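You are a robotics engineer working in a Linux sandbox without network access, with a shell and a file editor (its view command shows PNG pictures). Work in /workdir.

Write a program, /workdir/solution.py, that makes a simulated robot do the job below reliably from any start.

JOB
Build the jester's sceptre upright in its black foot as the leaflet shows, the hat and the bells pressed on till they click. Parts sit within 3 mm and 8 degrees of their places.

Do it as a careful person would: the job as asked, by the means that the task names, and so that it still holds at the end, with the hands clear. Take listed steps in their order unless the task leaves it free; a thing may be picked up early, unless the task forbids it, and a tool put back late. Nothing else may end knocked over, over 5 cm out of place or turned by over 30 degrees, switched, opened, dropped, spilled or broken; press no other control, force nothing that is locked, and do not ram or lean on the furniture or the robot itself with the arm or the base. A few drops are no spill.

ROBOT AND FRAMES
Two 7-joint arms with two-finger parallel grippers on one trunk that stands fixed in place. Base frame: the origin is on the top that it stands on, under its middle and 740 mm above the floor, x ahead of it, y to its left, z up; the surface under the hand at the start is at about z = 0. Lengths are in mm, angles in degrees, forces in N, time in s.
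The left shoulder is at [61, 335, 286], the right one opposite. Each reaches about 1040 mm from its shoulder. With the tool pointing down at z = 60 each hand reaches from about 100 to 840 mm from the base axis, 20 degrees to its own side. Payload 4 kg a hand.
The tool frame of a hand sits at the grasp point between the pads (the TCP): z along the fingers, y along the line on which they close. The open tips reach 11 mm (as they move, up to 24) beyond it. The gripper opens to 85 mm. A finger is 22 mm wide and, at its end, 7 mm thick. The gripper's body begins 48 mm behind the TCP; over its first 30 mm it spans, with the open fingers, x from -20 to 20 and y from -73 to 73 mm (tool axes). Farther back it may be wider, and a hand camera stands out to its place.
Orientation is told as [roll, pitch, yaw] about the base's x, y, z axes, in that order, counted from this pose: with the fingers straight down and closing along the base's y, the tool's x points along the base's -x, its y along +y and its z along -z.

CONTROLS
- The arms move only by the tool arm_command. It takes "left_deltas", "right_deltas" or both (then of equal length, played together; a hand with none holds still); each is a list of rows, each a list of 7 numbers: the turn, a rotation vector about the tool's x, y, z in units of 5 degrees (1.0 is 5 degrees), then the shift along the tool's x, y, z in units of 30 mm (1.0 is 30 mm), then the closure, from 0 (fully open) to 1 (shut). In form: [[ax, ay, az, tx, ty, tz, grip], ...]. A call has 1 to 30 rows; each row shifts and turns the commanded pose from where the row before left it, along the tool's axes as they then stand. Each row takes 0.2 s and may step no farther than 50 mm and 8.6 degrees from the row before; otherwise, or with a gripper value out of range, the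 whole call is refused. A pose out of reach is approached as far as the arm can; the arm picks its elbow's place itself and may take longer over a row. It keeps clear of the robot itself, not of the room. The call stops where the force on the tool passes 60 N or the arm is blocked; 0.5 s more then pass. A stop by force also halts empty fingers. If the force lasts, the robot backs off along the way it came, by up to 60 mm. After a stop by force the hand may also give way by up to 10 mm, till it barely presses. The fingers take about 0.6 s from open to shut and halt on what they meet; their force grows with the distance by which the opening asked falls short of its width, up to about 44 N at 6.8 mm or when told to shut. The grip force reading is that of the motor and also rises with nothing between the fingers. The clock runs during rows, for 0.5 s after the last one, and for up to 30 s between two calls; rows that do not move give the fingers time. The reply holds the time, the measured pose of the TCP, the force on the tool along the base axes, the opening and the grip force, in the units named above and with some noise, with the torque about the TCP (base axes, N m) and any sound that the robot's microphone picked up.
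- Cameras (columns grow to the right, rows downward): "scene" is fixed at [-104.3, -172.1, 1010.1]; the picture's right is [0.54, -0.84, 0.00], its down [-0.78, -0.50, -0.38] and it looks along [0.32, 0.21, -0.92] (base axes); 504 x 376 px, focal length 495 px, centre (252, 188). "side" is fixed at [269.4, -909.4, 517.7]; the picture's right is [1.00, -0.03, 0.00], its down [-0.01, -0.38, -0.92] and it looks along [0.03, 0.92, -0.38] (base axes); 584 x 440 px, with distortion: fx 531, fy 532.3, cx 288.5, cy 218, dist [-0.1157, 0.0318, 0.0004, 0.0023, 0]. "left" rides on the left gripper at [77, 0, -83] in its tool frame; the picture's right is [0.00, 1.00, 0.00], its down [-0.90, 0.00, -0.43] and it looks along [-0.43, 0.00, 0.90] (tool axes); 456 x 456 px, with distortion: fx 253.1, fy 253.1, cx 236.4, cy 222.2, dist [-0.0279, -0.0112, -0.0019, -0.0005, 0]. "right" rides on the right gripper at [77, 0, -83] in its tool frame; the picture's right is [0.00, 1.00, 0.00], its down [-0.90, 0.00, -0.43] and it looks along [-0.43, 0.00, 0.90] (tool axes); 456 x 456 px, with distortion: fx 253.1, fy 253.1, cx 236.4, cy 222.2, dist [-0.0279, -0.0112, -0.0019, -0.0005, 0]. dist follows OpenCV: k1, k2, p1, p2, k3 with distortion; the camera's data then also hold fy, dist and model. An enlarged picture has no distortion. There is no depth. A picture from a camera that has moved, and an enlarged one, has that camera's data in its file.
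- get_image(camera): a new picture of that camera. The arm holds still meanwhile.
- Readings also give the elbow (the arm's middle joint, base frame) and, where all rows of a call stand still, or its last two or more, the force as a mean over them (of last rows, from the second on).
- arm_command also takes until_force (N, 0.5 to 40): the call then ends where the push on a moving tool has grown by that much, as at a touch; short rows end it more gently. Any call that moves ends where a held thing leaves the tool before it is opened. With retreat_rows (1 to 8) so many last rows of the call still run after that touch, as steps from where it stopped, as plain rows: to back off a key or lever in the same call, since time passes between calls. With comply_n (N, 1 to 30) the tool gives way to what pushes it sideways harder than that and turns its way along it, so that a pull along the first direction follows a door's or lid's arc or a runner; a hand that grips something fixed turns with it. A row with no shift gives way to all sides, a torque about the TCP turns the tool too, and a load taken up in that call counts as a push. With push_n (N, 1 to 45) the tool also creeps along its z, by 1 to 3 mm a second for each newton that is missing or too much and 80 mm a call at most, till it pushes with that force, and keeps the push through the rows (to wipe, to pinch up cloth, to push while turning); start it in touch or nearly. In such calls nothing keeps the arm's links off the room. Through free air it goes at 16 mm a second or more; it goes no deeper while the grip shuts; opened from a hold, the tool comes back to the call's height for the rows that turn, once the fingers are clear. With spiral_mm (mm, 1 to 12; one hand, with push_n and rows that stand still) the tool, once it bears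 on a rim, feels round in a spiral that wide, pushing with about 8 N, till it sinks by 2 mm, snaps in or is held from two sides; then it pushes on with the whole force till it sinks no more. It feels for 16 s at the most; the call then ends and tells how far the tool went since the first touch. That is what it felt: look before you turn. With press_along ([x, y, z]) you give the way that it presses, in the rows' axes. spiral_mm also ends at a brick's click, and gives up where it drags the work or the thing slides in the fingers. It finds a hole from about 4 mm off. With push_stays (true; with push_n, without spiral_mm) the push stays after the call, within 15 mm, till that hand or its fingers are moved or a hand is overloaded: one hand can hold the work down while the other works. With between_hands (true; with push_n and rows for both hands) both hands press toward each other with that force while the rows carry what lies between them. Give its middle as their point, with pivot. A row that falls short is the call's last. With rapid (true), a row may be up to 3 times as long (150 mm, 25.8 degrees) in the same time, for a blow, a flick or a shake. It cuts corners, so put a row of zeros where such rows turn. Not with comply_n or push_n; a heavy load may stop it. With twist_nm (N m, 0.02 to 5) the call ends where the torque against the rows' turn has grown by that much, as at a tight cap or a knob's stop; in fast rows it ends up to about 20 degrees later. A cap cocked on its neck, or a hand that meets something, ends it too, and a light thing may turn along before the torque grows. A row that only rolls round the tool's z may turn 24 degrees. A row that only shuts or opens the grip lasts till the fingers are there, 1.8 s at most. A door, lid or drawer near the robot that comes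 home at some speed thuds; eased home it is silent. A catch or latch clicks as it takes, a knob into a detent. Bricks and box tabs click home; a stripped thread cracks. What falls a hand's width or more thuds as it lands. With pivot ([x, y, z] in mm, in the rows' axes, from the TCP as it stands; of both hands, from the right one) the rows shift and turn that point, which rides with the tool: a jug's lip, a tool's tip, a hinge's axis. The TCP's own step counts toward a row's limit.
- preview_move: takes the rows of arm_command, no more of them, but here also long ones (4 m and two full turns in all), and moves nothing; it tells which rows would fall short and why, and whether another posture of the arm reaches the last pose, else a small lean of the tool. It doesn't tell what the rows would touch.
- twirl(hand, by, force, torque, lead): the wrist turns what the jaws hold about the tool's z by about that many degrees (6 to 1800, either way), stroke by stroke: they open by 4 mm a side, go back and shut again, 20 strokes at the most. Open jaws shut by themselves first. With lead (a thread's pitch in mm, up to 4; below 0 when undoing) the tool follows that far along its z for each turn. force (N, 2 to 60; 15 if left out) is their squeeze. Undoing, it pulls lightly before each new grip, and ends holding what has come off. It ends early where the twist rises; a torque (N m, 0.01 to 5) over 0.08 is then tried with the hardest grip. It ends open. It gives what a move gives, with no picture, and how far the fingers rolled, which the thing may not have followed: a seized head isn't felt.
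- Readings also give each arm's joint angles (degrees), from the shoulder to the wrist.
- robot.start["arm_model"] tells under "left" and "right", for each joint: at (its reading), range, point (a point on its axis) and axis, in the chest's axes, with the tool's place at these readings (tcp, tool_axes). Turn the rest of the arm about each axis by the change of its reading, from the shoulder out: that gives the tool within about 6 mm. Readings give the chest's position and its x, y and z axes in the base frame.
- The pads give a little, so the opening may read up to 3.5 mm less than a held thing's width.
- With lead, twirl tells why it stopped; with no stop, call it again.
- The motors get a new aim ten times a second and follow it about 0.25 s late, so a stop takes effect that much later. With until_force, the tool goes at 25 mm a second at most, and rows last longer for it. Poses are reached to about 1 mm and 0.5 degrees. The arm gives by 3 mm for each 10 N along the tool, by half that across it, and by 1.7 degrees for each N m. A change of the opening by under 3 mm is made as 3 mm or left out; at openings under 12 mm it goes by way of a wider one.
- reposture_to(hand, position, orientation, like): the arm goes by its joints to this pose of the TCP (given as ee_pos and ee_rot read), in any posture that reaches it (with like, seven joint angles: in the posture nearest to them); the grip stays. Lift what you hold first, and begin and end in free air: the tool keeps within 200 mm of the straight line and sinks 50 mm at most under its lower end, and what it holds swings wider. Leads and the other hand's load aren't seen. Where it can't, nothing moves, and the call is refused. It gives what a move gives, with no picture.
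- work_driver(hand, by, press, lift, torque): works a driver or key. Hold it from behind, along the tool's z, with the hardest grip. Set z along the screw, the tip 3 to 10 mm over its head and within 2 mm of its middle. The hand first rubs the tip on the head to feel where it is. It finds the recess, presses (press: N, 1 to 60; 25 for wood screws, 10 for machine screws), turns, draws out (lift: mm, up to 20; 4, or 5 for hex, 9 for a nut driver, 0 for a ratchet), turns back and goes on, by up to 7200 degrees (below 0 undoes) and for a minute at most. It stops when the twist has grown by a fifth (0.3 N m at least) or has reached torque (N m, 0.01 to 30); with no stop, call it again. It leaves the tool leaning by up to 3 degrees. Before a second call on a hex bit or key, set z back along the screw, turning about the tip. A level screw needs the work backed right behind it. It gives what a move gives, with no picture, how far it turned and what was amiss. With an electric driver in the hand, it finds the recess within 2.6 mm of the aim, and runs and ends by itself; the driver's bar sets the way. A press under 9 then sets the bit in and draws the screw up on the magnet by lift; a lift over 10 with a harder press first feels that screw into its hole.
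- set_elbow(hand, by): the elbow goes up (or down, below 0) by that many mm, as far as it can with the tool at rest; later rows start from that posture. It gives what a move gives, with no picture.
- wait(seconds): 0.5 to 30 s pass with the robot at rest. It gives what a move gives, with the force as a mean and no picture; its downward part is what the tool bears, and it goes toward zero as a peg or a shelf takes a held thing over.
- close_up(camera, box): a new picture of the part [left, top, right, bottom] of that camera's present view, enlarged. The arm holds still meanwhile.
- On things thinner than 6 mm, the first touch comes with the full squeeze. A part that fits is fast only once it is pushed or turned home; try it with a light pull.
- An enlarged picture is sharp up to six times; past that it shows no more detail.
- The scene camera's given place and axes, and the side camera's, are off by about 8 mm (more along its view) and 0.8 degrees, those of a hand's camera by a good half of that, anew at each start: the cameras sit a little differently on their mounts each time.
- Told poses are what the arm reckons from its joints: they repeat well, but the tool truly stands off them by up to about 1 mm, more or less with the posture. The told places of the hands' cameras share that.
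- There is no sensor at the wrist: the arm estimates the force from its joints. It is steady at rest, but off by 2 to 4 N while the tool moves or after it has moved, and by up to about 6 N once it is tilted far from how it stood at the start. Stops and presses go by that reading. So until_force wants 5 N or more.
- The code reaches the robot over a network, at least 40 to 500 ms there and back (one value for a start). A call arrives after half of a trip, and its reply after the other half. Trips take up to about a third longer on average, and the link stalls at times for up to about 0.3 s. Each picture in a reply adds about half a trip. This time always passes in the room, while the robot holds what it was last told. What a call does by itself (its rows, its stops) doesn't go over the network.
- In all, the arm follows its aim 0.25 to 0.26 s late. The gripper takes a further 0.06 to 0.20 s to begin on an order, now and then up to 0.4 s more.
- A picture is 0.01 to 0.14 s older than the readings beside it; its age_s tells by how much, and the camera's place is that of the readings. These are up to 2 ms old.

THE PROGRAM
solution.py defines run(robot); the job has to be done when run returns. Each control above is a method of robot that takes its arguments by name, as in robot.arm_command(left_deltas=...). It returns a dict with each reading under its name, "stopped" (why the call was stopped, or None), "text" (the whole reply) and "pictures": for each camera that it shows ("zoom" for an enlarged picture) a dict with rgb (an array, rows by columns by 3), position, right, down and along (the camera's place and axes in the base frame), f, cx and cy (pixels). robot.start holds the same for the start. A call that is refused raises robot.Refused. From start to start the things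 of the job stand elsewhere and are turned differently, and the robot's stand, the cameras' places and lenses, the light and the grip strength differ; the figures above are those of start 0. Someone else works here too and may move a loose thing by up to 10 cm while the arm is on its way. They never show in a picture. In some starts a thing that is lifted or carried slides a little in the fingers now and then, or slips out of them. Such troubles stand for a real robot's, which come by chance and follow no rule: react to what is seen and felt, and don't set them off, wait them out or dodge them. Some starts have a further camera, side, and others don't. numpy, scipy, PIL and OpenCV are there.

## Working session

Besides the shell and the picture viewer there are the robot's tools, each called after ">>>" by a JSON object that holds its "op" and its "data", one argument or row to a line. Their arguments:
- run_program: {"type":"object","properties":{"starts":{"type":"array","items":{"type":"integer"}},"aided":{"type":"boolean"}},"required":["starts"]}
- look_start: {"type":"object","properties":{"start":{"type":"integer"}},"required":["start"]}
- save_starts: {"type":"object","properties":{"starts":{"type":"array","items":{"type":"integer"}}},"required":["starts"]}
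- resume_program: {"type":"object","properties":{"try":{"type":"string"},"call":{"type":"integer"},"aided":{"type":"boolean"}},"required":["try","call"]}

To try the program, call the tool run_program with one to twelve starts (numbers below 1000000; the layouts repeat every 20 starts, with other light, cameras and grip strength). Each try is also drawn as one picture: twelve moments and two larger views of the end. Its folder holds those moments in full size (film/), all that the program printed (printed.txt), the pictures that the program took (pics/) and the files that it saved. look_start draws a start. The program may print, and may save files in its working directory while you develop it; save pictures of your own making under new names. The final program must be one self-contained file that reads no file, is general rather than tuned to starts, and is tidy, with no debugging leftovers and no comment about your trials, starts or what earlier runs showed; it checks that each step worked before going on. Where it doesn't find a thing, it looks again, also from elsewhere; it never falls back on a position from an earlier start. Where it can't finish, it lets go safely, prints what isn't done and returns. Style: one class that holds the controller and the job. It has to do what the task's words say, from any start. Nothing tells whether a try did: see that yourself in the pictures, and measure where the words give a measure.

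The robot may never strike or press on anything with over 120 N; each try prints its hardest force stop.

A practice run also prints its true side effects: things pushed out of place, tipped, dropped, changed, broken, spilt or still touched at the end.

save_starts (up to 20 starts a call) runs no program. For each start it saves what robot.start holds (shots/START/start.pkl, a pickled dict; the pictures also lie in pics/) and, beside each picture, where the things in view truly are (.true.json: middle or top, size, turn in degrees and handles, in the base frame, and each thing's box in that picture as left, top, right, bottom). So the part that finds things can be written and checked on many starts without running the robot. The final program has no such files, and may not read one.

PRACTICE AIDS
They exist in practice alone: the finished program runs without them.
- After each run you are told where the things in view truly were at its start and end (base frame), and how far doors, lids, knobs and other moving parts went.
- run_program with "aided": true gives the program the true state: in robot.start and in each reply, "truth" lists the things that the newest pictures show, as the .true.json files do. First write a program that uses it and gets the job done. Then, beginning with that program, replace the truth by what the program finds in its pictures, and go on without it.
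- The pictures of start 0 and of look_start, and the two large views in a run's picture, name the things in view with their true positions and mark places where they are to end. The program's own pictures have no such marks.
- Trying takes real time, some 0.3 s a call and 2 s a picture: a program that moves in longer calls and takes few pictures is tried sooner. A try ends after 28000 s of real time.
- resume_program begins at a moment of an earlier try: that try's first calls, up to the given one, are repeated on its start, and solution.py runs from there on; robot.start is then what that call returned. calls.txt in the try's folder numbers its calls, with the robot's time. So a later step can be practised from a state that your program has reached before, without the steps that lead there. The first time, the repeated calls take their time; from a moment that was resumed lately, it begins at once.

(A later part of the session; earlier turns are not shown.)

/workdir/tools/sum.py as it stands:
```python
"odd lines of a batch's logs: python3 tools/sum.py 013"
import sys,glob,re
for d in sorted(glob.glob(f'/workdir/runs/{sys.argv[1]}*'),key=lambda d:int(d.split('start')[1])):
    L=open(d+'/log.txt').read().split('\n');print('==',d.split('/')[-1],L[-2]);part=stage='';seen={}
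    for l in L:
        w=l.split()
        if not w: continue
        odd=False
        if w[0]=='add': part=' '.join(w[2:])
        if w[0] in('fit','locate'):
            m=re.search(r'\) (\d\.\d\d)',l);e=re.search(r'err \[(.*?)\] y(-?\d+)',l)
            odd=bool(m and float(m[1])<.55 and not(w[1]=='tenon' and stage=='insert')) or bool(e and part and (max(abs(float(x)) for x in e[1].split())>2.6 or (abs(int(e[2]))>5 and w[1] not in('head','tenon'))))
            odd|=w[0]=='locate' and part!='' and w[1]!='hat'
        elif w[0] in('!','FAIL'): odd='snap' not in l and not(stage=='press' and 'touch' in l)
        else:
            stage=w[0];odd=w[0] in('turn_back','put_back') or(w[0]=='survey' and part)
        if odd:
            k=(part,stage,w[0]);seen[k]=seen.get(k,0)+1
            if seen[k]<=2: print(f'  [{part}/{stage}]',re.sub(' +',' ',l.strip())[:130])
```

>>> {"op": "run_program", "data": {
  "starts": [100,101,102,103,104,105,106,107,108,109,110,111],
  "aided": false
}}

```text
start 100: the program ran to its end; ended at 748 s after 568 calls; force stops 0; side effects: none; picture: runs/022_start100/film.png
truly, at the start (base frame, mm): striped stick middle [318.0, -235.0, 117.0], turned -90.0 degrees; green bead middle [196.0, 65.0, 19.0], turned 165.0 degrees; yellow bead middle [160.0, 186.0, 19.0], turned -79.0 degrees; red bead middle [194.0, 142.0, 19.0], turned 164.0 degrees; large lilac ruff middle [308.0, 90.0, 23.0], turned -90.0 degrees; small pink ruff middle [298.0, 180.0, 23.0], turned -90.0 degrees; jester head middle [292.0, 8.0, 30.0], turned 12.0 degrees; jester hat middle [329.0, -134.0, 23.0], turned -26.0 degrees; gold bell middle [241.0, -200.0, 19.0], turned 63.0 degrees; gold bell middle [278.0, -46.0, 19.0], turned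 77.0 degrees; gold bell middle [170.0, -134.0, 19.0], turned 135.0 degrees; teal painting t-shirt middle [470.0, -514.0, 36.0], its own corners (two of the hem, then the upper outer ends) [[549.0, -510.0, 5.0], [477.0, -518.0, 5.0], [421.0, -416.0, 5.0], [525.0, -591.0, 5.0]], the middle of its top edge [386.0, -491.0, 9.0], 20% lying open; shirt basket middle [473.0, -505.0, 45.0], turned 90.0 degrees; sceptre leaflet middle [510.0, -103.0, 133.0], turned -92.0 degrees; sceptre work board middle [243.0, -20.0, 18.0], turned -90.0 degrees; iron foot middle [198.0, -20.0, 26.0], turned -90.0 degrees
truly, at the end (base frame, mm): striped stick middle [198.0, -20.0, 123.0], turned -90.0 degrees; green bead middle [198.0, -20.0, 119.0], turned 170.0 degrees; yellow bead middle [198.0, -19.0, 134.0], turned -76.0 degrees; red bead middle [198.0, -20.0, 150.0], turned 167.0 degrees; large lilac ruff middle [198.0, -20.0, 162.0], turned -90.0 degrees; small pink ruff middle [198.0, -20.0, 169.0], turned -89.0 degrees; jester head middle [198.0, -20.0, 191.0], turned -89.0 degrees; jester hat middle [198.0, -20.0, 236.0], turned -90.0 degrees; gold bell middle [199.0, -60.0, 258.0], turned 63.0 degrees; gold bell middle [198.0, 20.0, 258.0], turned 18.0 degrees; gold bell middle [198.0, -20.0, 263.0], turned 135.0 degrees; folded teal t-shirt middle [213.0, -555.0, 31.0], turned -89.0 degrees; folded teal t-shirt middle [223.0, -551.0, 10.0], turned -91.0 degrees; red tape gun middle [87.0, -786.0, 29.0], turned 10.0 degrees; teal painting t-shirt middle [470.0, -514.0, 36.0], its own corners (two of the hem, then the upper outer ends) [[549.0, -510.0, 5.0], [477.0, -518.0, 5.0], [421.0, -416.0, 5.0], [525.0, -591.0, 5.0]], the middle of its top edge [386.0, -491.0, 9.0],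 20% lying open; shirt basket middle [473.0, -505.0, 45.0], turned 90.0 degrees
Trouble: the fingers missed the green bead
The sceptre is built.

start 101: the program ran to its end; ended at 673 s after 509 calls; force stops 0; side effects: none; picture: runs/022_start101/film.png
truly, at the start (base frame, mm): striped stick middle [418.0, -285.0, 117.0], turned -90.0 degrees; green bead middle [260.0, 15.0, 19.0], turned -145.0 degrees; yellow bead middle [298.0, 128.0, 19.0], turned 81.0 degrees; red bead middle [341.0, 67.0, 19.0], turned -90.0 degrees; large lilac ruff middle [408.0, 40.0, 23.0], turned -90.0 degrees; small pink ruff middle [398.0, 130.0, 23.0], turned -90.0 degrees; jester head middle [421.0, -58.0, 30.0], turned -143.0 degrees; jester hat middle [388.0, -185.0, 36.0], turned -90.0 degrees; gold bell middle [331.0, -207.0, 19.0], turned -13.0 degrees; gold bell middle [430.0, -152.0, 19.0], turned 110.0 degrees; gold bell middle [342.0, -253.0, 19.0], turned -60.0 degrees; teal painting t-shirt middle [570.0, -564.0, 36.0], its own corners (two of the hem, then the upper outer ends) [[649.0, -559.0, 5.0], [577.0, -568.0, 5.0], [521.0, -466.0, 5.0], [625.0, -641.0, 5.0]], the middle of its top edge [486.0, -541.0, 9.0], 20% lying open; shirt basket middle [573.0, -555.0, 45.0], turned 90.0 degrees; folded teal t-shirt middle [313.0, -605.0, 31.0], turned -89.0 degrees; folded teal t-shirt middle [323.0, -601.0, 10.0], turned -91.0 degrees; iron foot middle [298.0, -70.0, 26.0], turned -90.0 degrees
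truly, at the end (base frame, mm): striped stick middle [298.0, -70.0, 123.0], turned -90.0 degrees; green bead middle [298.0, -70.0, 119.0], turned -140.0 degrees; yellow bead middle [298.0, -69.0, 134.0], turned 75.0 degrees; red bead middle [298.0, -70.0, 150.0], turned -93.0 degrees; large lilac ruff middle [298.0, -70.0, 162.0], turned -89.0 degrees; small pink ruff middle [298.0, -70.0, 169.0], turned -90.0 degrees; jester head middle [298.0, -70.0, 191.0], turned -90.0 degrees; jester hat middle [298.0, -70.0, 236.0], turned -90.0 degrees; gold bell middle [298.0, -30.0, 258.0], turned -13.0 degrees; gold bell middle [298.0, -110.0, 258.0], turned 108.0 degrees; gold bell middle [298.0, -70.0, 263.0], turned -61.0 degrees; folded teal t-shirt middle [313.0, -605.0, 31.0], turned -89.0 degrees; folded teal t-shirt middle [323.0, -601.0, 10.0], turned -91.0 degrees; red tape gun middle [187.0, -836.0, 29.0], turned 10.0 degrees; teal painting t-shirt middle [570.0, -564.0, 36.0], its own corners (two of the hem, then the upper outer ends) [[649.0, -559.0, 5.0], [577.0, -568.0, 5.0], [521.0, -466.0, 5.0], [625.0, -641.0, 5.0]], the middle of its top edge [486.0, -541.0, 9.0], 20% lying open
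The sceptre is built.

start 102: the program ran to its end; ended at 673 s after 515 calls; force stops 0; side effects: none; picture: runs/022_start102/film.png
truly, at the start (base frame, mm): striped stick middle [418.0, -235.0, 117.0], turned -90.0 degrees; green bead middle [332.0, 165.0, 19.0], turned 49.0 degrees; yellow bead middle [284.0, 84.0, 19.0], turned -127.0 degrees; red bead middle [277.0, 177.0, 19.0], turned -67.0 degrees; large lilac ruff middle [408.0, 90.0, 23.0], turned -90.0 degrees; small pink ruff middle [398.0, 180.0, 23.0], turned -90.0 degrees; jester head middle [422.0, -31.0, 30.0], turned 175.0 degrees; jester hat middle [388.0, -135.0, 36.0], turned -90.0 degrees; gold bell middle [346.0, -118.0, 19.0], turned -133.0 degrees; gold bell middle [271.0, -203.0, 19.0], turned 160.0 degrees; gold bell middle [360.0, -216.0, 19.0], turned 24.0 degrees; sceptre leaflet middle [610.0, -49.0, 133.0], turned -86.0 degrees; sceptre work board middle [343.0, -20.0, 18.0], turned -90.0 degrees; teal painting t-shirt middle [570.0, -514.0, 36.0], its own corners (two of the hem, then the upper outer ends) [[649.0, -509.0, 5.0], [577.0, -518.0, 5.0], [521.0, -416.0, 5.0], [625.0, -591.0, 5.0]], the middle of its top edge [486.0, -491.0, 9.0], 20% lying open; shirt basket middle [573.0, -505.0, 45.0], turned 90.0 degrees; iron foot middle [298.0, -20.0, 26.0], turned -90.0 degrees
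truly, at the end (base frame, mm): striped stick middle [298.0, -20.0, 123.0], turned -90.0 degrees; green bead middle [298.0, -20.0, 119.0], turned 46.0 degrees; yellow bead middle [298.0, -20.0, 134.0], turned -122.0 degrees; red bead middle [298.0, -19.0, 150.0], turned -68.0 degrees; large lilac ruff middle [298.0, -20.0, 162.0], turned -90.0 degrees; small pink ruff middle [298.0, -19.0, 169.0], turned -89.0 degrees; jester head middle [298.0, -20.0, 191.0], turned -89.0 degrees; jester hat middle [298.0, -20.0, 236.0], turned -90.0 degrees; gold bell middle [298.0, 20.0, 258.0], turned -146.0 degrees; gold bell middle [298.0, -60.0, 258.0], turned 144.0 degrees; gold bell middle [298.0, -20.0, 263.0], turned 25.0 degrees; folded teal t-shirt middle [313.0, -555.0, 31.0], turned -89.0 degrees; folded teal t-shirt middle [323.0, -551.0, 10.0], turned -91.0 degrees; red tape gun middle [187.0, -786.0, 29.0], turned 10.0 degrees
The sceptre is built.

start 103: the program ran to its end; ended at 714 s after 558 calls; force stops 0; side effects: none; picture: runs/022_start103/film.png
truly, at the start (base frame, mm): striped stick middle [418.0, -185.0, 117.0], turned -90.0 degrees; green bead middle [340.0, 113.0, 19.0], turned 179.0 degrees; yellow bead middle [262.0, 138.0, 19.0], turned -103.0 degrees; red bead middle [341.0, 167.0, 19.0], turned -90.0 degrees; large lilac ruff middle [408.0, 140.0, 23.0], turned -90.0 degrees; small pink ruff middle [398.0, 230.0, 23.0], turned -90.0 degrees; jester head middle [402.0, -9.0, 30.0], turned -30.0 degrees; jester hat middle [258.0, -170.0, 23.0], turned 172.0 degrees; gold bell middle [377.0, -74.0, 19.0], turned 124.0 degrees; gold bell middle [417.0, -140.0, 19.0], turned -165.0 degrees; gold bell middle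 [340.0, -180.0, 19.0], turned 97.0 degrees; iron foot middle [298.0, 30.0, 26.0], turned -90.0 degrees; sceptre leaflet middle [606.0, -14.0, 133.0], turned -86.0 degrees; sceptre work board middle [343.0, 30.0, 18.0], turned -90.0 degrees; teal painting t-shirt middle [570.0, -464.0, 36.0], its own corners (two of the hem, then the upper outer ends) [[649.0, -459.0, 5.0], [577.0, -468.0, 5.0], [521.0, -366.0, 5.0], [625.0, -541.0, 5.0]], the middle of its top edge [486.0, -441.0, 9.0], 20% lying open; shirt basket middle [573.0, -455.0, 45.0], turned 90.0 degrees
truly, at the end (base frame, mm): striped stick middle [298.0, 30.0, 123.0], turned -90.0 degrees; green bead middle [298.0, 30.0, 119.0], turned -167.0 degrees; yellow bead middle [298.0, 30.0, 134.0], turned -91.0 degrees; red bead middle [298.0, 30.0, 150.0], turned -93.0 degrees; large lilac ruff middle [297.0, 30.0, 162.0], turned -92.0 degrees; small pink ruff middle [298.0, 30.0, 169.0], turned -92.0 degrees; jester head middle [298.0, 30.0, 191.0], turned -91.0 degrees; jester hat middle [298.0, 30.0, 237.0], turned -92.0 degrees; gold bell middle [296.0, -10.0, 259.0], turned 77.0 degrees; gold bell middle [300.0, 70.0, 259.0], turned -165.0 degrees; gold bell middle [298.0, 30.0, 264.0], turned 95.0 degrees; red tape gun middle [187.0, -736.0, 29.0], turned 10.0 degrees; folded teal t-shirt middle [313.0, -505.0, 31.0], turned -89.0 degrees; folded teal t-shirt middle [323.0, -501.0, 10.0], turned -91.0 degrees; brown carton left top flap middle [278.0, -910.0, 8.0], turned to 0.0 degrees (shut 90.0, open 0.0)
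truly, parts that move: brown carton left top flap turns from 90 (shut) to 0 (open) degrees: 0 at the start, 0 to 0 on the way, 0 at the end
The sceptre is built.

start 104: the program ran to its end; ended at 777 s after 559 calls; force stops 0; side effects: none; picture: runs/022_start104/film.png
truly, at the start (base frame, mm): striped stick middle [318.0, -235.0, 117.0], turned -90.0 degrees; green bead middle [177.0, 105.0, 19.0], turned -168.0 degrees; yellow bead middle [163.0, 184.0, 19.0], turned 144.0 degrees; red bead middle [241.0, 117.0, 19.0], turned -90.0 degrees; large lilac ruff middle [308.0, 90.0, 23.0], turned -90.0 degrees; small pink ruff middle [298.0, 180.0, 23.0], turned -90.0 degrees; jester head middle [308.0, -20.0, 30.0], turned -90.0 degrees; jester hat middle [313.0, -158.0, 23.0], turned -41.0 degrees; gold bell middle [227.0, -136.0, 19.0], turned -54.0 degrees; gold bell middle [198.0, -175.0, 19.0], turned -90.0 degrees; gold bell middle [177.0, -140.0, 19.0], turned 24.0 degrees; sceptre leaflet middle [520.0, -63.0, 133.0], turned -89.0 degrees; teal painting t-shirt middle [470.0, -514.0, 36.0], its own corners (two of the hem, then the upper outer ends) [[549.0, -510.0, 5.0], [477.0, -518.0, 5.0], [421.0, -416.0, 5.0], [525.0, -591.0, 5.0]], the middle of its top edge [386.0, -491.0, 9.0], 20% lying open; shirt basket middle [473.0, -505.0, 45.0], turned 90.0 degrees; sceptre work board middle [243.0, -20.0, 18.0], turned -90.0 degrees; iron foot middle [198.0, -20.0, 26.0], turned -90.0 degrees
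truly, at the end (base frame, mm): striped stick middle [198.0, -20.0, 123.0], turned -90.0 degrees; green bead middle [198.0, -19.0, 119.0], turned -167.0 degrees; yellow bead middle [198.0, -20.0, 134.0], turned 147.0 degrees; red bead middle [198.0, -20.0, 150.0], turned -85.0 degrees; large lilac ruff middle [198.0, -19.0, 162.0], turned -90.0 degrees; small pink ruff middle [198.0, -20.0, 169.0], turned -90.0 degrees; jester head middle [198.0, -20.0, 191.0], turned -89.0 degrees; jester hat middle [198.0, -20.0, 236.0], turned -94.0 degrees; gold bell middle [196.0, -60.0, 258.0], turned -129.0 degrees; gold bell middle [201.0, 20.0, 258.0], turned -91.0 degrees; gold bell middle [198.0, -20.0, 263.0], turned 24.0 degrees; folded teal t-shirt middle [213.0, -555.0, 31.0], turned -89.0 degrees; folded teal t-shirt middle [223.0, -551.0, 10.0], turned -91.0 degrees; red tape gun middle [87.0, -786.0, 29.0], turned 10.0 degrees; teal painting t-shirt middle [470.0, -514.0, 36.0], its own corners (two of the hem, then the upper outer ends) [[549.0, -510.0, 5.0], [477.0, -518.0, 5.0], [421.0, -416.0, 5.0], [525.0, -591.0, 5.0]], the middle of its top edge [386.0, -491.0, 9.0], 20% lying open; shirt basket middle [473.0, -505.0, 45.0], turned 90.0 degrees
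The sceptre is built.

start 105: the program ran to its end; ended at 922 s after 511 calls; force stops 0; side effects: none; picture: runs/022_start105/film.png
truly, at the start (base frame, mm): striped stick middle [418.0, -335.0, 117.0], turned -90.0 degrees; green bead middle [356.0, -322.0, 19.0], turned 20.0 degrees; yellow bead middle [269.0, 84.0, 19.0], turned -46.0 degrees; red bead middle [309.0, 34.0, 19.0], turned 115.0 degrees; large lilac ruff middle [408.0, -10.0, 23.0], turned -90.0 degrees; small pink ruff middle [398.0, 80.0, 23.0], turned -90.0 degrees; jester head middle [431.0, -127.0, 30.0], turned 59.0 degrees; jester hat middle [388.0, -235.0, 36.0], turned -90.0 degrees; gold bell middle [269.0, -226.0, 19.0], turned -112.0 degrees; gold bell middle [429.0, -199.0, 19.0], turned 8.0 degrees; gold bell middle [267.0, -29.0, 19.0], turned -162.0 degrees; sceptre leaflet middle [609.0, -167.0, 133.0], turned -87.0 degrees; sceptre work board middle [343.0, -120.0, 18.0], turned -90.0 degrees; iron foot middle [298.0, -120.0, 26.0], turned -90.0 degrees; teal painting t-shirt middle [570.0, -614.0, 36.0], its own corners (two of the hem, then the upper outer ends) [[649.0, -609.0, 5.0], [577.0, -618.0, 5.0], [521.0, -516.0, 5.0], [625.0, -691.0, 5.0]], the middle of its top edge [486.0, -591.0, 9.0], 20% lying open; shirt basket middle [573.0, -605.0, 45.0], turned 90.0 degrees
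truly, at the end (base frame, mm): striped stick middle [298.0, -120.0, 123.0], turned -90.0 degrees; green bead middle [298.0, -120.0, 119.0], turned 16.0 degrees; yellow bead middle [298.0, -120.0, 134.0], turned -55.0 degrees; red bead middle [298.0, -119.0, 150.0], turned 118.0 degrees; large lilac ruff middle [298.0, -119.0, 162.0], turned -91.0 degrees; small pink ruff middle [298.0, -120.0, 169.0], turned -90.0 degrees; jester head middle [298.0, -120.0, 191.0], turned -90.0 degrees; jester hat middle [298.0, -119.0, 237.0], turned -90.0 degrees; gold bell middle [299.0, -79.0, 259.0], turned -111.0 degrees; gold bell middle [298.0, -119.0, 264.0], turned 9.0 degrees; gold bell middle [298.0, -159.0, 259.0], turned -177.0 degrees; folded teal t-shirt middle [313.0, -655.0, 31.0], turned -89.0 degrees; folded teal t-shirt middle [323.0, -651.0, 10.0], turned -91.0 degrees; red tape gun middle [187.0, -886.0, 29.0], turned 10.0 degrees; teal painting t-shirt middle [570.0, -614.0, 36.0], its own corners (two of the hem, then the upper outer ends) [[649.0, -609.0, 5.0], [577.0, -618.0, 5.0], [521.0, -516.0, 5.0], [625.0, -691.0, 5.0]], the middle of its top edge [486.0, -591.0, 9.0], 20% lying open; shirt basket middle [573.0, -605.0, 45.0], turned 90.0 degrees
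The sceptre is built.

start 106: the program ran to its end; ended at 714 s after 576 calls; force stops 0; side effects: none; picture: runs/022_start106/film.png
truly, at the start (base frame, mm): striped stick middle [368.0, -185.0, 117.0], turned -90.0 degrees; green bead middle [203.0, 123.0, 19.0], turned 22.0 degrees; yellow bead middle [224.0, 176.0, 19.0], turned -176.0 degrees; red bead middle [265.0, -58.0, 19.0], turned 166.0 degrees; large lilac ruff middle [358.0, 140.0, 23.0], turned -90.0 degrees; small pink ruff middle [348.0, 230.0, 23.0], turned -90.0 degrees; jester head middle [348.0, 3.0, 30.0], turned 88.0 degrees; jester hat middle [338.0, -85.0, 36.0], turned -90.0 degrees; gold bell middle [219.0, -109.0, 19.0], turned 38.0 degrees; gold bell middle [293.0, -139.0, 19.0], turned 178.0 degrees; gold bell middle [209.0, -149.0, 19.0], turned 95.0 degrees; sceptre leaflet middle [549.0, -6.0, 133.0], turned -87.0 degrees; sceptre work board middle [293.0, 30.0, 18.0], turned -90.0 degrees; iron foot middle [248.0, 30.0, 26.0], turned -90.0 degrees
truly, at the end (base frame, mm): striped stick middle [248.0, 30.0, 123.0], turned -92.0 degrees; green bead middle [248.0, 30.0, 119.0], turned 12.0 degrees; yellow bead middle [248.0, 30.0, 134.0], turned 94.0 degrees; red bead middle [248.0, 30.0, 150.0], turned 155.0 degrees; large lilac ruff middle [248.0, 30.0, 162.0], turned -90.0 degrees; small pink ruff middle [248.0, 30.0, 169.0], turned -91.0 degrees; jester head middle [248.0, 30.0, 191.0], turned -90.0 degrees; jester hat middle [248.0, 30.0, 237.0], turned -89.0 degrees; gold bell middle [247.0, 70.0, 259.0], turned 99.0 degrees; gold bell middle [248.0, -10.0, 259.0], turned -121.0 degrees; gold bell middle [248.0, 30.0, 264.0], turned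 96.0 degrees; folded teal t-shirt middle [263.0, -505.0, 31.0], turned -89.0 degrees; red tape gun middle [137.0, -736.0, 29.0], turned 10.0 degrees; folded teal t-shirt middle [273.0, -501.0, 10.0], turned -91.0 degrees; teal painting t-shirt middle [520.0, -464.0, 36.0], its own corners (two of the hem, then the upper outer ends) [[599.0, -460.0, 5.0], [527.0, -468.0, 5.0], [471.0, -366.0, 5.0], [575.0, -541.0, 5.0]], the middle of its top edge [436.0, -441.0, 9.0], 20% lying open; brown carton left top flap middle [228.0, -910.0, 8.0], turned to 0.0 degrees (shut 90.0, open 0.0)
truly, parts that move: brown carton left top flap turns from 90 (shut) to 0 (open) degrees: 0 at the start, 0 to 0 on the way, 0 at the end
Trouble: the yellow bead sits askew in the fingers
The sceptre is built.

start 107: the program ran to its end; ended at 715 s after 535 calls; force stops 0; side effects: none; picture: runs/022_start107/film.png
truly, at the start (base frame, mm): striped stick middle [318.0, -235.0, 117.0], turned -90.0 degrees; green bead middle [199.0, 99.0, 19.0], turned -100.0 degrees; yellow bead middle [193.0, 167.0, 19.0], turned 135.0 degrees; red bead middle [250.0, 77.0, 19.0], turned 104.0 degrees; large lilac ruff middle [308.0, 90.0, 23.0], turned -90.0 degrees; small pink ruff middle [298.0, 180.0, 23.0], turned -90.0 degrees; jester head middle [308.0, -20.0, 30.0], turned -90.0 degrees; jester hat middle [326.0, -147.0, 23.0], turned -11.0 degrees; gold bell middle [203.0, -169.0, 19.0], turned 88.0 degrees; gold bell middle [238.0, -156.0, 19.0], turned 70.0 degrees; gold bell middle [157.0, -121.0, 19.0], turned -148.0 degrees; sceptre leaflet middle [512.0, -68.0, 133.0], turned -91.0 degrees; sceptre work board middle [243.0, -20.0, 18.0], turned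 -90.0 degrees; iron foot middle [198.0, -20.0, 26.0], turned -90.0 degrees; teal painting t-shirt middle [470.0, -514.0, 36.0], its own corners (two of the hem, then the upper outer ends) [[549.0, -510.0, 5.0], [477.0, -518.0, 5.0], [421.0, -416.0, 5.0], [525.0, -591.0, 5.0]], the middle of its top edge [386.0, -491.0, 9.0], 20% lying open; shirt basket middle [473.0, -505.0, 45.0], turned 90.0 degrees
truly, at the end (base frame, mm): striped stick middle [198.0, -20.0, 123.0], turned -90.0 degrees; green bead middle [198.0, -20.0, 119.0], turned -104.0 degrees; yellow bead middle [198.0, -21.0, 134.0], turned 126.0 degrees; red bead middle [198.0, -20.0, 150.0], turned 94.0 degrees; large lilac ruff middle [198.0, -20.0, 162.0], turned -91.0 degrees; small pink ruff middle [198.0, -20.0, 169.0], turned -91.0 degrees; jester head middle [198.0, -20.0, 191.0], turned -90.0 degrees; jester hat middle [198.0, -20.0, 236.0], turned -90.0 degrees; gold bell middle [198.0, -60.0, 258.0], turned 96.0 degrees; gold bell middle [198.0, 20.0, 258.0], turned 133.0 degrees; gold bell middle [198.0, -20.0, 263.0], turned -147.0 degrees; folded teal t-shirt middle [213.0, -555.0, 31.0], turned -89.0 degrees; folded teal t-shirt middle [223.0, -551.0, 10.0], turned -91.0 degrees; red tape gun middle [87.0, -786.0, 29.0], turned 10.0 degrees; teal painting t-shirt middle [470.0, -514.0, 36.0], its own corners (two of the hem, then the upper outer ends) [[549.0, -510.0, 5.0], [477.0, -518.0, 5.0], [421.0, -416.0, 5.0], [525.0, -591.0, 5.0]], the middle of its top edge [386.0, -491.0, 9.0], 20% lying open; shirt basket middle [473.0, -505.0, 45.0], turned 90.0 degrees
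The sceptre is built.

start 108: the program ran to its end; ended at 694 s after 528 calls; force stops 0; side effects: none; picture: runs/022_start108/film.png
truly, at the start (base frame, mm): striped stick middle [368.0, -185.0, 117.0], turned -90.0 degrees; green bead middle [223.0, 156.0, 19.0], turned 31.0 degrees; yellow bead middle [302.0, 109.0, 19.0], turned 80.0 degrees; red bead middle [291.0, 167.0, 19.0], turned -90.0 degrees; large lilac ruff middle [358.0, 140.0, 23.0], turned -90.0 degrees; small pink ruff middle [348.0, 230.0, 23.0], turned -90.0 degrees; jester head middle [358.0, 30.0, 30.0], turned -90.0 degrees; jester hat middle [338.0, -85.0, 36.0], turned -90.0 degrees; gold bell middle [296.0, -138.0, 19.0], turned -21.0 degrees; gold bell middle [280.0, -177.0, 19.0], turned -9.0 degrees; gold bell middle [208.0, -126.0, 19.0], turned -178.0 degrees; sceptre leaflet middle [559.0, 61.0, 133.0], turned -94.0 degrees; teal painting t-shirt middle [520.0, -464.0, 36.0], its own corners (two of the hem, then the upper outer ends) [[599.0, -460.0, 5.0], [527.0, -468.0, 5.0], [471.0, -366.0, 5.0], [575.0, -541.0, 5.0]], the middle of its top edge [436.0, -441.0, 9.0], 20% lying open; shirt basket middle [523.0, -455.0, 45.0], turned 90.0 degrees; sceptre work board middle [293.0, 30.0, 18.0], turned -90.0 degrees; iron foot middle [248.0, 30.0, 26.0], turned -90.0 degrees
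truly, at the end (base frame, mm): striped stick middle [248.0, 30.0, 123.0], turned -90.0 degrees; green bead middle [248.0, 30.0, 119.0], turned 35.0 degrees; yellow bead middle [249.0, 30.0, 134.0], turned 77.0 degrees; red bead middle [248.0, 30.0, 150.0], turned -87.0 degrees; large lilac ruff middle [249.0, 31.0, 162.0], turned -90.0 degrees; small pink ruff middle [248.0, 30.0, 169.0], turned -90.0 degrees; jester head middle [248.0, 30.0, 191.0], turned -89.0 degrees; jester hat middle [248.0, 30.0, 236.0], turned -90.0 degrees; gold bell middle [248.0, 70.0, 258.0], turned 9.0 degrees; gold bell middle [248.0, -10.0, 258.0], turned -68.0 degrees; gold bell middle [248.0, 30.0, 263.0], turned -177.0 degrees; folded teal t-shirt middle [263.0, -505.0, 31.0], turned -89.0 degrees; red tape gun middle [137.0, -736.0, 29.0], turned 10.0 degrees; folded teal t-shirt middle [273.0, -501.0, 10.0], turned -91.0 degrees; teal painting t-shirt middle [520.0, -464.0, 36.0], its own corners (two of the hem, then the upper outer ends) [[599.0, -460.0, 5.0], [527.0, -468.0, 5.0], [471.0, -366.0, 5.0], [575.0, -541.0, 5.0]], the middle of its top edge [436.0, -441.0, 9.0], 20% lying open; brown carton left top flap middle [228.0, -910.0, 8.0], turned to 0.0 degrees (shut 90.0, open 0.0)
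truly, parts that move: brown carton left top flap turns from 90 (shut) to 0 (open) degrees: 0 at the start, 0 to 0 on the way, 0 at the end
The sceptre is built.

start 109: the program ran to its end; ended at 881 s after 540 calls; force stops 0; side effects: none; picture: runs/022_start109/film.png
truly, at the start (base frame, mm): striped stick middle [418.0, -285.0, 117.0], turned -90.0 degrees; green bead middle [351.0, 12.0, 19.0], turned 173.0 degrees; yellow bead middle [294.0, -172.0, 19.0], turned -177.0 degrees; red bead middle [271.0, -234.0, 19.0], turned -155.0 degrees; large lilac ruff middle [408.0, 40.0, 23.0], turned -90.0 degrees; small pink ruff middle [398.0, 130.0, 23.0], turned -90.0 degrees; jester head middle [394.0, -45.0, 30.0], turned -166.0 degrees; jester hat middle [415.0, -220.0, 23.0], turned -16.0 degrees; gold bell middle [365.0, -144.0, 19.0], turned -9.0 degrees; gold bell middle [337.0, -218.0, 19.0], turned -18.0 degrees; gold bell middle [298.0, -275.0, 19.0], turned -90.0 degrees; teal painting t-shirt middle [570.0, -564.0, 36.0], its own corners (two of the hem, then the upper outer ends) [[649.0, -560.0, 5.0], [577.0, -568.0, 5.0], [521.0, -466.0, 5.0], [625.0, -641.0, 5.0]], the middle of its top edge [486.0, -541.0, 9.0], 20% lying open; shirt basket middle [573.0, -555.0, 45.0], turned 90.0 degrees; folded teal t-shirt middle [313.0, -605.0, 31.0], turned -89.0 degrees; sceptre leaflet middle [621.0, -63.0, 133.0], turned -86.0 degrees; folded teal t-shirt middle [323.0, -601.0, 10.0], turned -91.0 degrees
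truly, at the end (base frame, mm): striped stick middle [298.0, -70.0, 123.0], turned -90.0 degrees; green bead middle [298.0, -70.0, 119.0], turned -177.0 degrees; yellow bead middle [298.0, -70.0, 134.0], turned -177.0 degrees; red bead middle [298.0, -70.0, 150.0], turned -152.0 degrees; large lilac ruff middle [298.0, -70.0, 162.0], turned -90.0 degrees; small pink ruff middle [298.0, -70.0, 169.0], turned -90.0 degrees; jester head middle [298.0, -70.0, 191.0], turned -89.0 degrees; jester hat middle [298.0, -70.0, 236.0], turned -90.0 degrees; gold bell middle [298.0, -110.0, 258.0], turned -22.0 degrees; gold bell middle [298.0, -30.0, 258.0], turned -33.0 degrees; gold bell middle [298.0, -70.0, 263.0], turned -90.0 degrees; folded teal t-shirt middle [313.0, -605.0, 31.0], turned -89.0 degrees; folded teal t-shirt middle [323.0, -601.0, 10.0], turned -91.0 degrees; red tape gun middle [187.0, -836.0, 29.0], turned 10.0 degrees; teal painting t-shirt middle [570.0, -564.0, 36.0], its own corners (two of the hem, then the upper outer ends) [[649.0, -560.0, 5.0], [577.0, -568.0, 5.0], [521.0, -466.0, 5.0], [625.0, -641.0, 5.0]], the middle of its top edge [486.0, -541.0, 9.0], 20% lying open
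The sceptre is built.

start 110: the program ran to its end; ended at 863 s after 603 calls; force stops 0; side effects: none; picture: runs/022_start110/film.png
truly, at the start (base frame, mm): striped stick middle [318.0, -335.0, 117.0], turned -90.0 degrees; green bead middle [188.0, -15.0, 19.0], turned -90.0 degrees; yellow bead middle [210.0, 47.0, 19.0], turned -90.0 degrees; red bead middle [303.0, -69.0, 19.0], turned 3.0 degrees; large lilac ruff middle [308.0, -10.0, 23.0], turned -90.0 degrees; small pink ruff middle [298.0, 80.0, 23.0], turned -90.0 degrees; jester head middle [174.0, -231.0, 30.0], turned 39.0 degrees; jester hat middle [324.0, -227.0, 23.0], turned -121.0 degrees; gold bell middle [227.0, -44.0, 19.0], turned -56.0 degrees; gold bell middle [247.0, -318.0, 19.0], turned 70.0 degrees; gold bell middle [198.0, -325.0, 19.0], turned -90.0 degrees; teal painting t-shirt middle [470.0, -614.0, 36.0], its own corners (two of the hem, then the upper outer ends) [[549.0, -610.0, 5.0], [477.0, -618.0, 5.0], [421.0, -516.0, 5.0], [525.0, -691.0, 5.0]], the middle of its top edge [386.0, -591.0, 9.0], 20% lying open; sceptre leaflet middle [522.0, -192.0, 133.0], turned -87.0 degrees; shirt basket middle [473.0, -605.0, 45.0], turned 90.0 degrees; folded teal t-shirt middle [213.0, -655.0, 31.0], turned -89.0 degrees; folded teal t-shirt middle [223.0, -651.0, 10.0], turned -91.0 degrees
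truly, at the end (base frame, mm): striped stick middle [198.0, -120.0, 123.0], turned -90.0 degrees; green bead middle [198.0, -120.0, 119.0], turned -83.0 degrees; yellow bead middle [198.0, -120.0, 134.0], turned -78.0 degrees; red bead middle [198.0, -120.0, 150.0], turned 3.0 degrees; large lilac ruff middle [198.0, -120.0, 162.0], turned -90.0 degrees; small pink ruff middle [198.0, -120.0, 169.0], turned -91.0 degrees; jester head middle [198.0, -120.0, 191.0], turned -90.0 degrees; jester hat middle [198.0, -120.0, 236.0], turned -90.0 degrees; gold bell middle [198.0, -160.0, 258.0], turned -41.0 degrees; gold bell middle [198.0, -120.0, 263.0], turned 70.0 degrees; gold bell middle [198.0, -80.0, 258.0], turned -166.0 degrees; folded teal t-shirt middle [213.0, -655.0, 31.0], turned -89.0 degrees; folded teal t-shirt middle [223.0, -651.0, 10.0], turned -91.0 degrees; teal painting t-shirt middle [470.0, -614.0, 36.0], its own corners (two of the hem, then the upper outer ends) [[549.0, -610.0, 5.0], [477.0, -618.0, 5.0], [421.0, -516.0, 5.0], [525.0, -691.0, 5.0]], the middle of its top edge [386.0, -591.0, 9.0], 20% lying open; shirt basket middle [473.0, -605.0, 45.0], turned 90.0 degrees; red tape gun middle [87.0, -886.0, 29.0], turned 10.0 degrees
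Trouble: the fingers missed the green bead
The sceptre is built.

start 111: the program ran to its end; ended at 727 s after 559 calls; force stops 0; side effects: none; picture: runs/022_start111/film.png
truly, at the start (base frame, mm): striped stick middle [368.0, -285.0, 117.0], turned -90.0 degrees; green bead middle [259.0, 117.0, 19.0], turned 14.0 degrees; yellow bead middle [210.0, 83.0, 19.0], turned -88.0 degrees; red bead middle [291.0, 67.0, 19.0], turned -90.0 degrees; large lilac ruff middle [358.0, 40.0, 23.0], turned -90.0 degrees; small pink ruff middle [348.0, 130.0, 23.0], turned -90.0 degrees; jester head middle [359.0, -38.0, 30.0], turned 52.0 degrees; jester hat middle [338.0, -185.0, 36.0], turned -90.0 degrees; gold bell middle [281.0, -215.0, 19.0], turned -118.0 degrees; gold bell middle [221.0, -210.0, 19.0], turned -59.0 degrees; gold bell middle [262.0, -149.0, 19.0], turned -28.0 degrees; sceptre leaflet middle [566.0, -158.0, 133.0], turned -87.0 degrees; teal painting t-shirt middle [520.0, -564.0, 36.0], its own corners (two of the hem, then the upper outer ends) [[599.0, -560.0, 5.0], [527.0, -568.0, 5.0], [471.0, -466.0, 5.0], [575.0, -641.0, 5.0]], the middle of its top edge [436.0, -541.0, 9.0], 20% lying open; shirt basket middle [523.0, -555.0, 45.0], turned 90.0 degrees; sceptre work board middle [293.0, -70.0, 18.0], turned -90.0 degrees; iron foot middle [248.0, -70.0, 26.0], turned -90.0 degrees
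truly, at the end (base frame, mm): striped stick middle [248.0, -70.0, 123.0], turned -90.0 degrees; green bead middle [248.0, -69.0, 119.0], turned 14.0 degrees; yellow bead middle [248.0, -69.0, 134.0], turned -83.0 degrees; red bead middle [248.0, -69.0, 150.0], turned -86.0 degrees; large lilac ruff middle [248.0, -69.0, 162.0], turned -91.0 degrees; small pink ruff middle [248.0, -69.0, 169.0], turned -90.0 degrees; jester head middle [248.0, -69.0, 191.0], turned -90.0 degrees; jester hat middle [248.0, -70.0, 236.0], turned -91.0 degrees; gold bell middle [248.0, -70.0, 263.0], turned -120.0 degrees; gold bell middle [247.0, -110.0, 258.0], turned -61.0 degrees; gold bell middle [248.0, -30.0, 258.0], turned -28.0 degrees; folded teal t-shirt middle [263.0, -605.0, 31.0], turned -89.0 degrees; folded teal t-shirt middle [273.0, -601.0, 10.0], turned -91.0 degrees; red tape gun middle [137.0, -836.0, 29.0], turned 10.0 degrees; teal painting t-shirt middle [520.0, -564.0, 36.0], its own corners (two of the hem, then the upper outer ends) [[599.0, -560.0, 5.0], [527.0, -568.0, 5.0], [471.0, -466.0, 5.0], [575.0, -641.0, 5.0]], the middle of its top edge [436.0, -541.0, 9.0], 20% lying open; shirt basket middle [523.0, -555.0, 45.0], turned 90.0 degrees
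The sceptre is built.
```

```bash
cd /workdir; python3 tools/sum.py 022 | cut -c1-150; awk '/add #.* hat/{c=1} c==1' runs/022_start104/log.txt | grep -E "hat|press|snap" | cut -c1-120
```

```text
== 022_start100 real 1248 cpu 51
  [/put_back] put_back #0
  [/put_back] put_back #61
  [stick/grip] fit tenon 17 (317.7,-234.5,75.7 y0.2 t0.1) 0.45
  [stick/put_back] put_back #93
  [green bead/grip] FAIL add #115 the fingers missed the green bead
  [green bead/put_back] put_back #115
  [green bead/survey] survey #120 right ['green bead']
  [green bead/survey] locate green bead 27 (263.0,58.9,11.0 y0.0 t0.0)
  [green bead/put_back] put_back #159
  [yellow bead/put_back] put_back #192
  [red bead/put_back] put_back #229
  [lilac ruff/put_back] put_back #269
  [pink ruff/put_back] put_back #303
  [head/put_back] put_back #337
  [hat/turn_back] turn_back #377 hat 38.1
  [hat/put_back] put_back #408
  [bell 1/put_back] put_back #457
  [bell 2/put_back] put_back #516
  [bell 3/put_back] put_back #565
== 022_start101 real 1110 cpu 47
  [/put_back] put_back #0
  [/put_back] put_back #57
  [stick/put_back] put_back #89
  [green bead/put_back] put_back #123
  [yellow bead/put_back] put_back #158
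  [red bead/put_back] put_back #196
  [lilac ruff/put_back] put_back #232
  [pink ruff/put_back] put_back #266
  [head/measure_sceptre] fit tip 72 (298.8,-70.5,21.0 y0.1 t0.6) 0.51
  [head/put_back] put_back #307
  [hat/put_back] put_back #364
  [bell 1/put_back] put_back #411
  [bell 2/put_back] put_back #463
  [bell 3/put_back] put_back #506
== 022_start102 real 1136 cpu 47
  [/put_back] put_back #0
  [/put_back] put_back #57
  [stick/put_back] put_back #92
  [green bead/examine] locate yellow bead 23 (283.6,84.7,11.0 y-0.0 t0.0)
  [green bead/put_back] put_back #123
  [yellow bead/put_back] put_back #156
  [red bead/put_back] put_back #195
  [lilac ruff/put_back] put_back #228
  [pink ruff/put_back] put_back #267
  [head/put_back] put_back #309
  [hat/put_back] put_back #360
  [bell 1/put_back] put_back #411
  [bell 2/put_back] put_back #460
  [bell 3/put_back] put_back #512
== 022_start103 real 1250 cpu 50
  [/put_back] put_back #0
  [/put_back] put_back #56
  [stick/put_back] put_back #93
  [green bead/put_back] put_back #130
  [yellow bead/put_back] put_back #161
  [red bead/put_back] put_back #190
  [lilac ruff/turn_back] turn_back #227 lilac ruff -2.8
  [lilac ruff/put_back] put_back #242
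  [pink ruff/put_back] put_back #271
  [head/put_back] put_back #311
  [hat/insert] fit hat 85 (299.5,30.9,214.6 y75.3 t0.1) 0.52
  [hat/turn_back] turn_back #352 hat 70.0
  [hat/turn_back] turn_back #365 hat 5.8
  [hat/put_back] put_back #393
  [bell 1/put_back] put_back #440
  [bell 2/put_back] put_back #501
  [bell 3/put_back] put_back #555
== 022_start104 real 1282 cpu 49
  [/put_back] put_back #0
  [/put_back] put_back #59
  [stick/put_back] put_back #97
  [green bead/put_back] put_back #132
  [yellow bead/put_back] put_back #166
  [red bead/put_back] put_back #201
  [lilac ruff/put_back] put_back #238
  [pink ruff/put_back] put_back #276
  [head/put_back] put_back #318
  [hat/inspect] fit hat 85 (196.3,-21.5,212.1 y29.0 t0.3) 0.48
  [hat/turn_back] turn_back #354 hat 29.1
  [hat/inspect] fit hat 86 (196.1,-21.6,212.3 y-0.2 t0.2) 0.40
  [hat/put_back] put_back #389
  [bell 1/put_back] put_back #444
  [bell 2/put_back] put_back #500
  [bell 3/put_back] put_back #556
== 022_start105 real 1400 cpu 47
  [/put_back] put_back #0
  [/put_back] put_back #60
  [stick/put_back] put_back #96
  [green bead/put_back] put_back #135
  [yellow bead/put_back] put_back #170
  [red bead/put_back] put_back #198
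  [lilac ruff/put_back] put_back #234
  [pink ruff/put_back] put_back #267
  [head/put_back] put_back #298
  [hat/put_back] put_back #353
  [bell 1/put_back] put_back #395
  [bell 2/put_back] put_back #459
  [bell 3/put_back] put_back #508
== 022_start106 real 1188 cpu 51
  [/put_back] put_back #0
  [/put_back] put_back #58
  [stick/put_back] put_back #89
  [green bead/put_back] put_back #124
  [yellow bead/grip] fit yellow bead 35 (222.9,177.3,71.8 y0.1 t1.3) 0.21
  [yellow bead/grip] FAIL add #140 the yellow bead sits askew in the fingers
  [yellow bead/put_back] put_back #140
  [yellow bead/survey] survey #141 right ['yellow bead']
  [yellow bead/survey] ! 143 arm_command stopped in row 1 (right hand): the held thing left the tool; the commanded pose is now the measured one
  [yellow bead/survey] locate yellow bead 36 (183.4,139.9,11.0 y0.0 t0.0)
  [yellow bead/put_back] put_back #195
  [red bead/put_back] put_back #225
  [lilac ruff/turn_back] turn_back #263 lilac ruff 7.0
  [lilac ruff/turn_back] turn_back #268 lilac ruff 7.0
  [lilac ruff/put_back] put_back #283
  [pink ruff/put_back] put_back #317
  [head/put_back] put_back #357
  [hat/put_back] put_back #412
  [bell 1/put_back] put_back #473
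  [bell 2/put_back] put_back #517
  [bell 3/put_back] put_back #573
== 022_start107 real 1189 cpu 49
  [/put_back] put_back #0
  [/park] fit foot 4 (195.6,-11.3,9.8 y-0.1 t0.0) 0.46
  [/put_back] put_back #57
  [stick/put_back] put_back #89
  [green bead/put_back] put_back #128
  [yellow bead/put_back] put_back #155
  [red bead/put_back] put_back #190
  [lilac ruff/put_back] put_back #230
  [pink ruff/put_back] put_back #267
  [head/put_back] put_back #302
  [hat/park] locate bell 2 77 (237.4,-153.0,11.0 y0.0 t0.0)
  [hat/turn_back] turn_back #343 hat 49.7
  [hat/put_back] put_back #380
  [bell 1/put_back] put_back #431
  [bell 2/put_back] put_back #482
  [bell 3/put_back] put_back #532
== 022_start108 real 1163 cpu 46
  [/put_back] put_back #0
  [/put_back] put_back #58
  [stick/put_back] put_back #91
  [green bead/put_back] put_back #130
  [yellow bead/put_back] put_back #162
  [red bead/put_back] put_back #193
  [lilac ruff/put_back] put_back #232
  [pink ruff/put_back] put_back #268
  [head/put_back] put_back #306
  [hat/put_back] put_back #366
  [bell 1/put_back] put_back #421
  [bell 2/put_back] put_back #476
  [bell 3/put_back] put_back #525
== 022_start109 real 1380 cpu 49
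  [/put_back] put_back #0
  [/put_back] put_back #60
  [stick/put_back] put_back #99
  [green bead/put_back] put_back #138
  [yellow bead/put_back] put_back #176
  [red bead/put_back] put_back #214
  [lilac ruff/put_back] put_back #249
  [pink ruff/put_back] put_back #286
  [head/put_back] put_back #325
  [hat/turn_back] turn_back #366 hat -60.0
  [hat/put_back] put_back #392
  [bell 1/put_back] put_back #441
  [bell 2/put_back] put_back #490
  [bell 3/put_back] put_back #537
== 022_start110 real 1381 cpu 53
  [/put_back] put_back #0
  [/put_back] put_back #60
  [stick/put_back] put_back #99
  [green bead/grip] FAIL add #113 the fingers missed the green bead
  [green bead/put_back] put_back #113
  [green bead/examine] locate green bead 26 (172.2,43.1,11.0 y0.0 t0.0)
  [green bead/put_back] put_back #151
  [yellow bead/put_back] put_back #180
  [red bead/put_back] put_back #212
  [lilac ruff/put_back] put_back #242
  [pink ruff/put_back] put_back #276
  [head/put_back] put_back #335
  [hat/inspect] fit hat 89 (197.9,-118.1,212.2 y44.9 t0.1) 0.43
  [hat/turn_back] turn_back #376 hat 44.7
  [hat/turn_back] turn_back #393 hat 4.2
  [hat/put_back] put_back #430
  [bell 1/put_back] put_back #485
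  [bell 2/put_back] put_back #538
  [bell 3/put_back] put_back #600
== 022_start111 real 1211 cpu 47
  [/put_back] put_back #0
  [/put_back] put_back #60
  [stick/put_back] put_back #93
  [green bead/put_back] put_back #132
  [yellow bead/put_back] put_back #170
  [red bead/put_back] put_back #211
  [lilac ruff/put_back] put_back #249
  [pink ruff/put_back] put_back #277
  [head/put_back] put_back #316
  [hat/put_back] put_back #374
  [bell 1/put_back] put_back #435
  [bell 2/put_back] put_back #497
  [bell 3/put_back] put_back #556
 add #318 hat
  examine #319 left hat (316.8,-154.6,44.7 y-131.0 t146.5)
    locate hat 78 (326.8,-142.9,33.2 y48.3 t113.5) 
    fit hat 78 (326.8,-143.0,33.2 y45.5 t113.2) 0.76 
    fit hat 79 (326.9,-142.3,33.2 y45.5 t113.2) 0.75 
  grip #331 hat  left 8 30 [ 549.  -62.   45.   26.  -20. -132.]
    fit hat 80 (325.2,-144.2,93.3 y44.7 t113.4) 0.79 
  measure_sceptre #338 left hat 
    fit hat 82 (196.5,-21.1,246.8 y29.7 t0.5) 0.76 
    fit hat 83 (196.8,-21.2,233.5 y29.6 t0.2) 0.76 
    fit hat 84 (196.2,-20.8,215.3 y29.5 t0.2) 0.63 
  inspect #351 hat
    fit hat 85 (196.3,-21.5,212.1 y29.0 t0.3) 0.48 
  turn_back #354 hat 29.1
  inspect #366 hat
    fit hat 86 (196.1,-21.6,212.3 y-0.2 t0.2) 0.40 
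  press #369 hat
   ! 384 arm_command heard: snap
  inspect #386 hat
    fit hat 87 (196.1,-21.6,211.6 y-3.9 t0.3) 0.81 
    fit hat 92 (195.8,-21.5,211.3 y-4.0 t0.4) 0.84 
  press #426 bell 1
   ! 441 arm_command heard: snap
    fit hat 102 (196.3,-21.3,211.4 y-4.0 t0.3) 0.72 
  press #483 bell 2
   ! 497 arm_command heard: snap
    fit hat 112 (196.1,-21.8,211.4 y-3.6 t0.3) 0.62 
  press #534 bell 3
   ! 553 arm_command heard: snap
```

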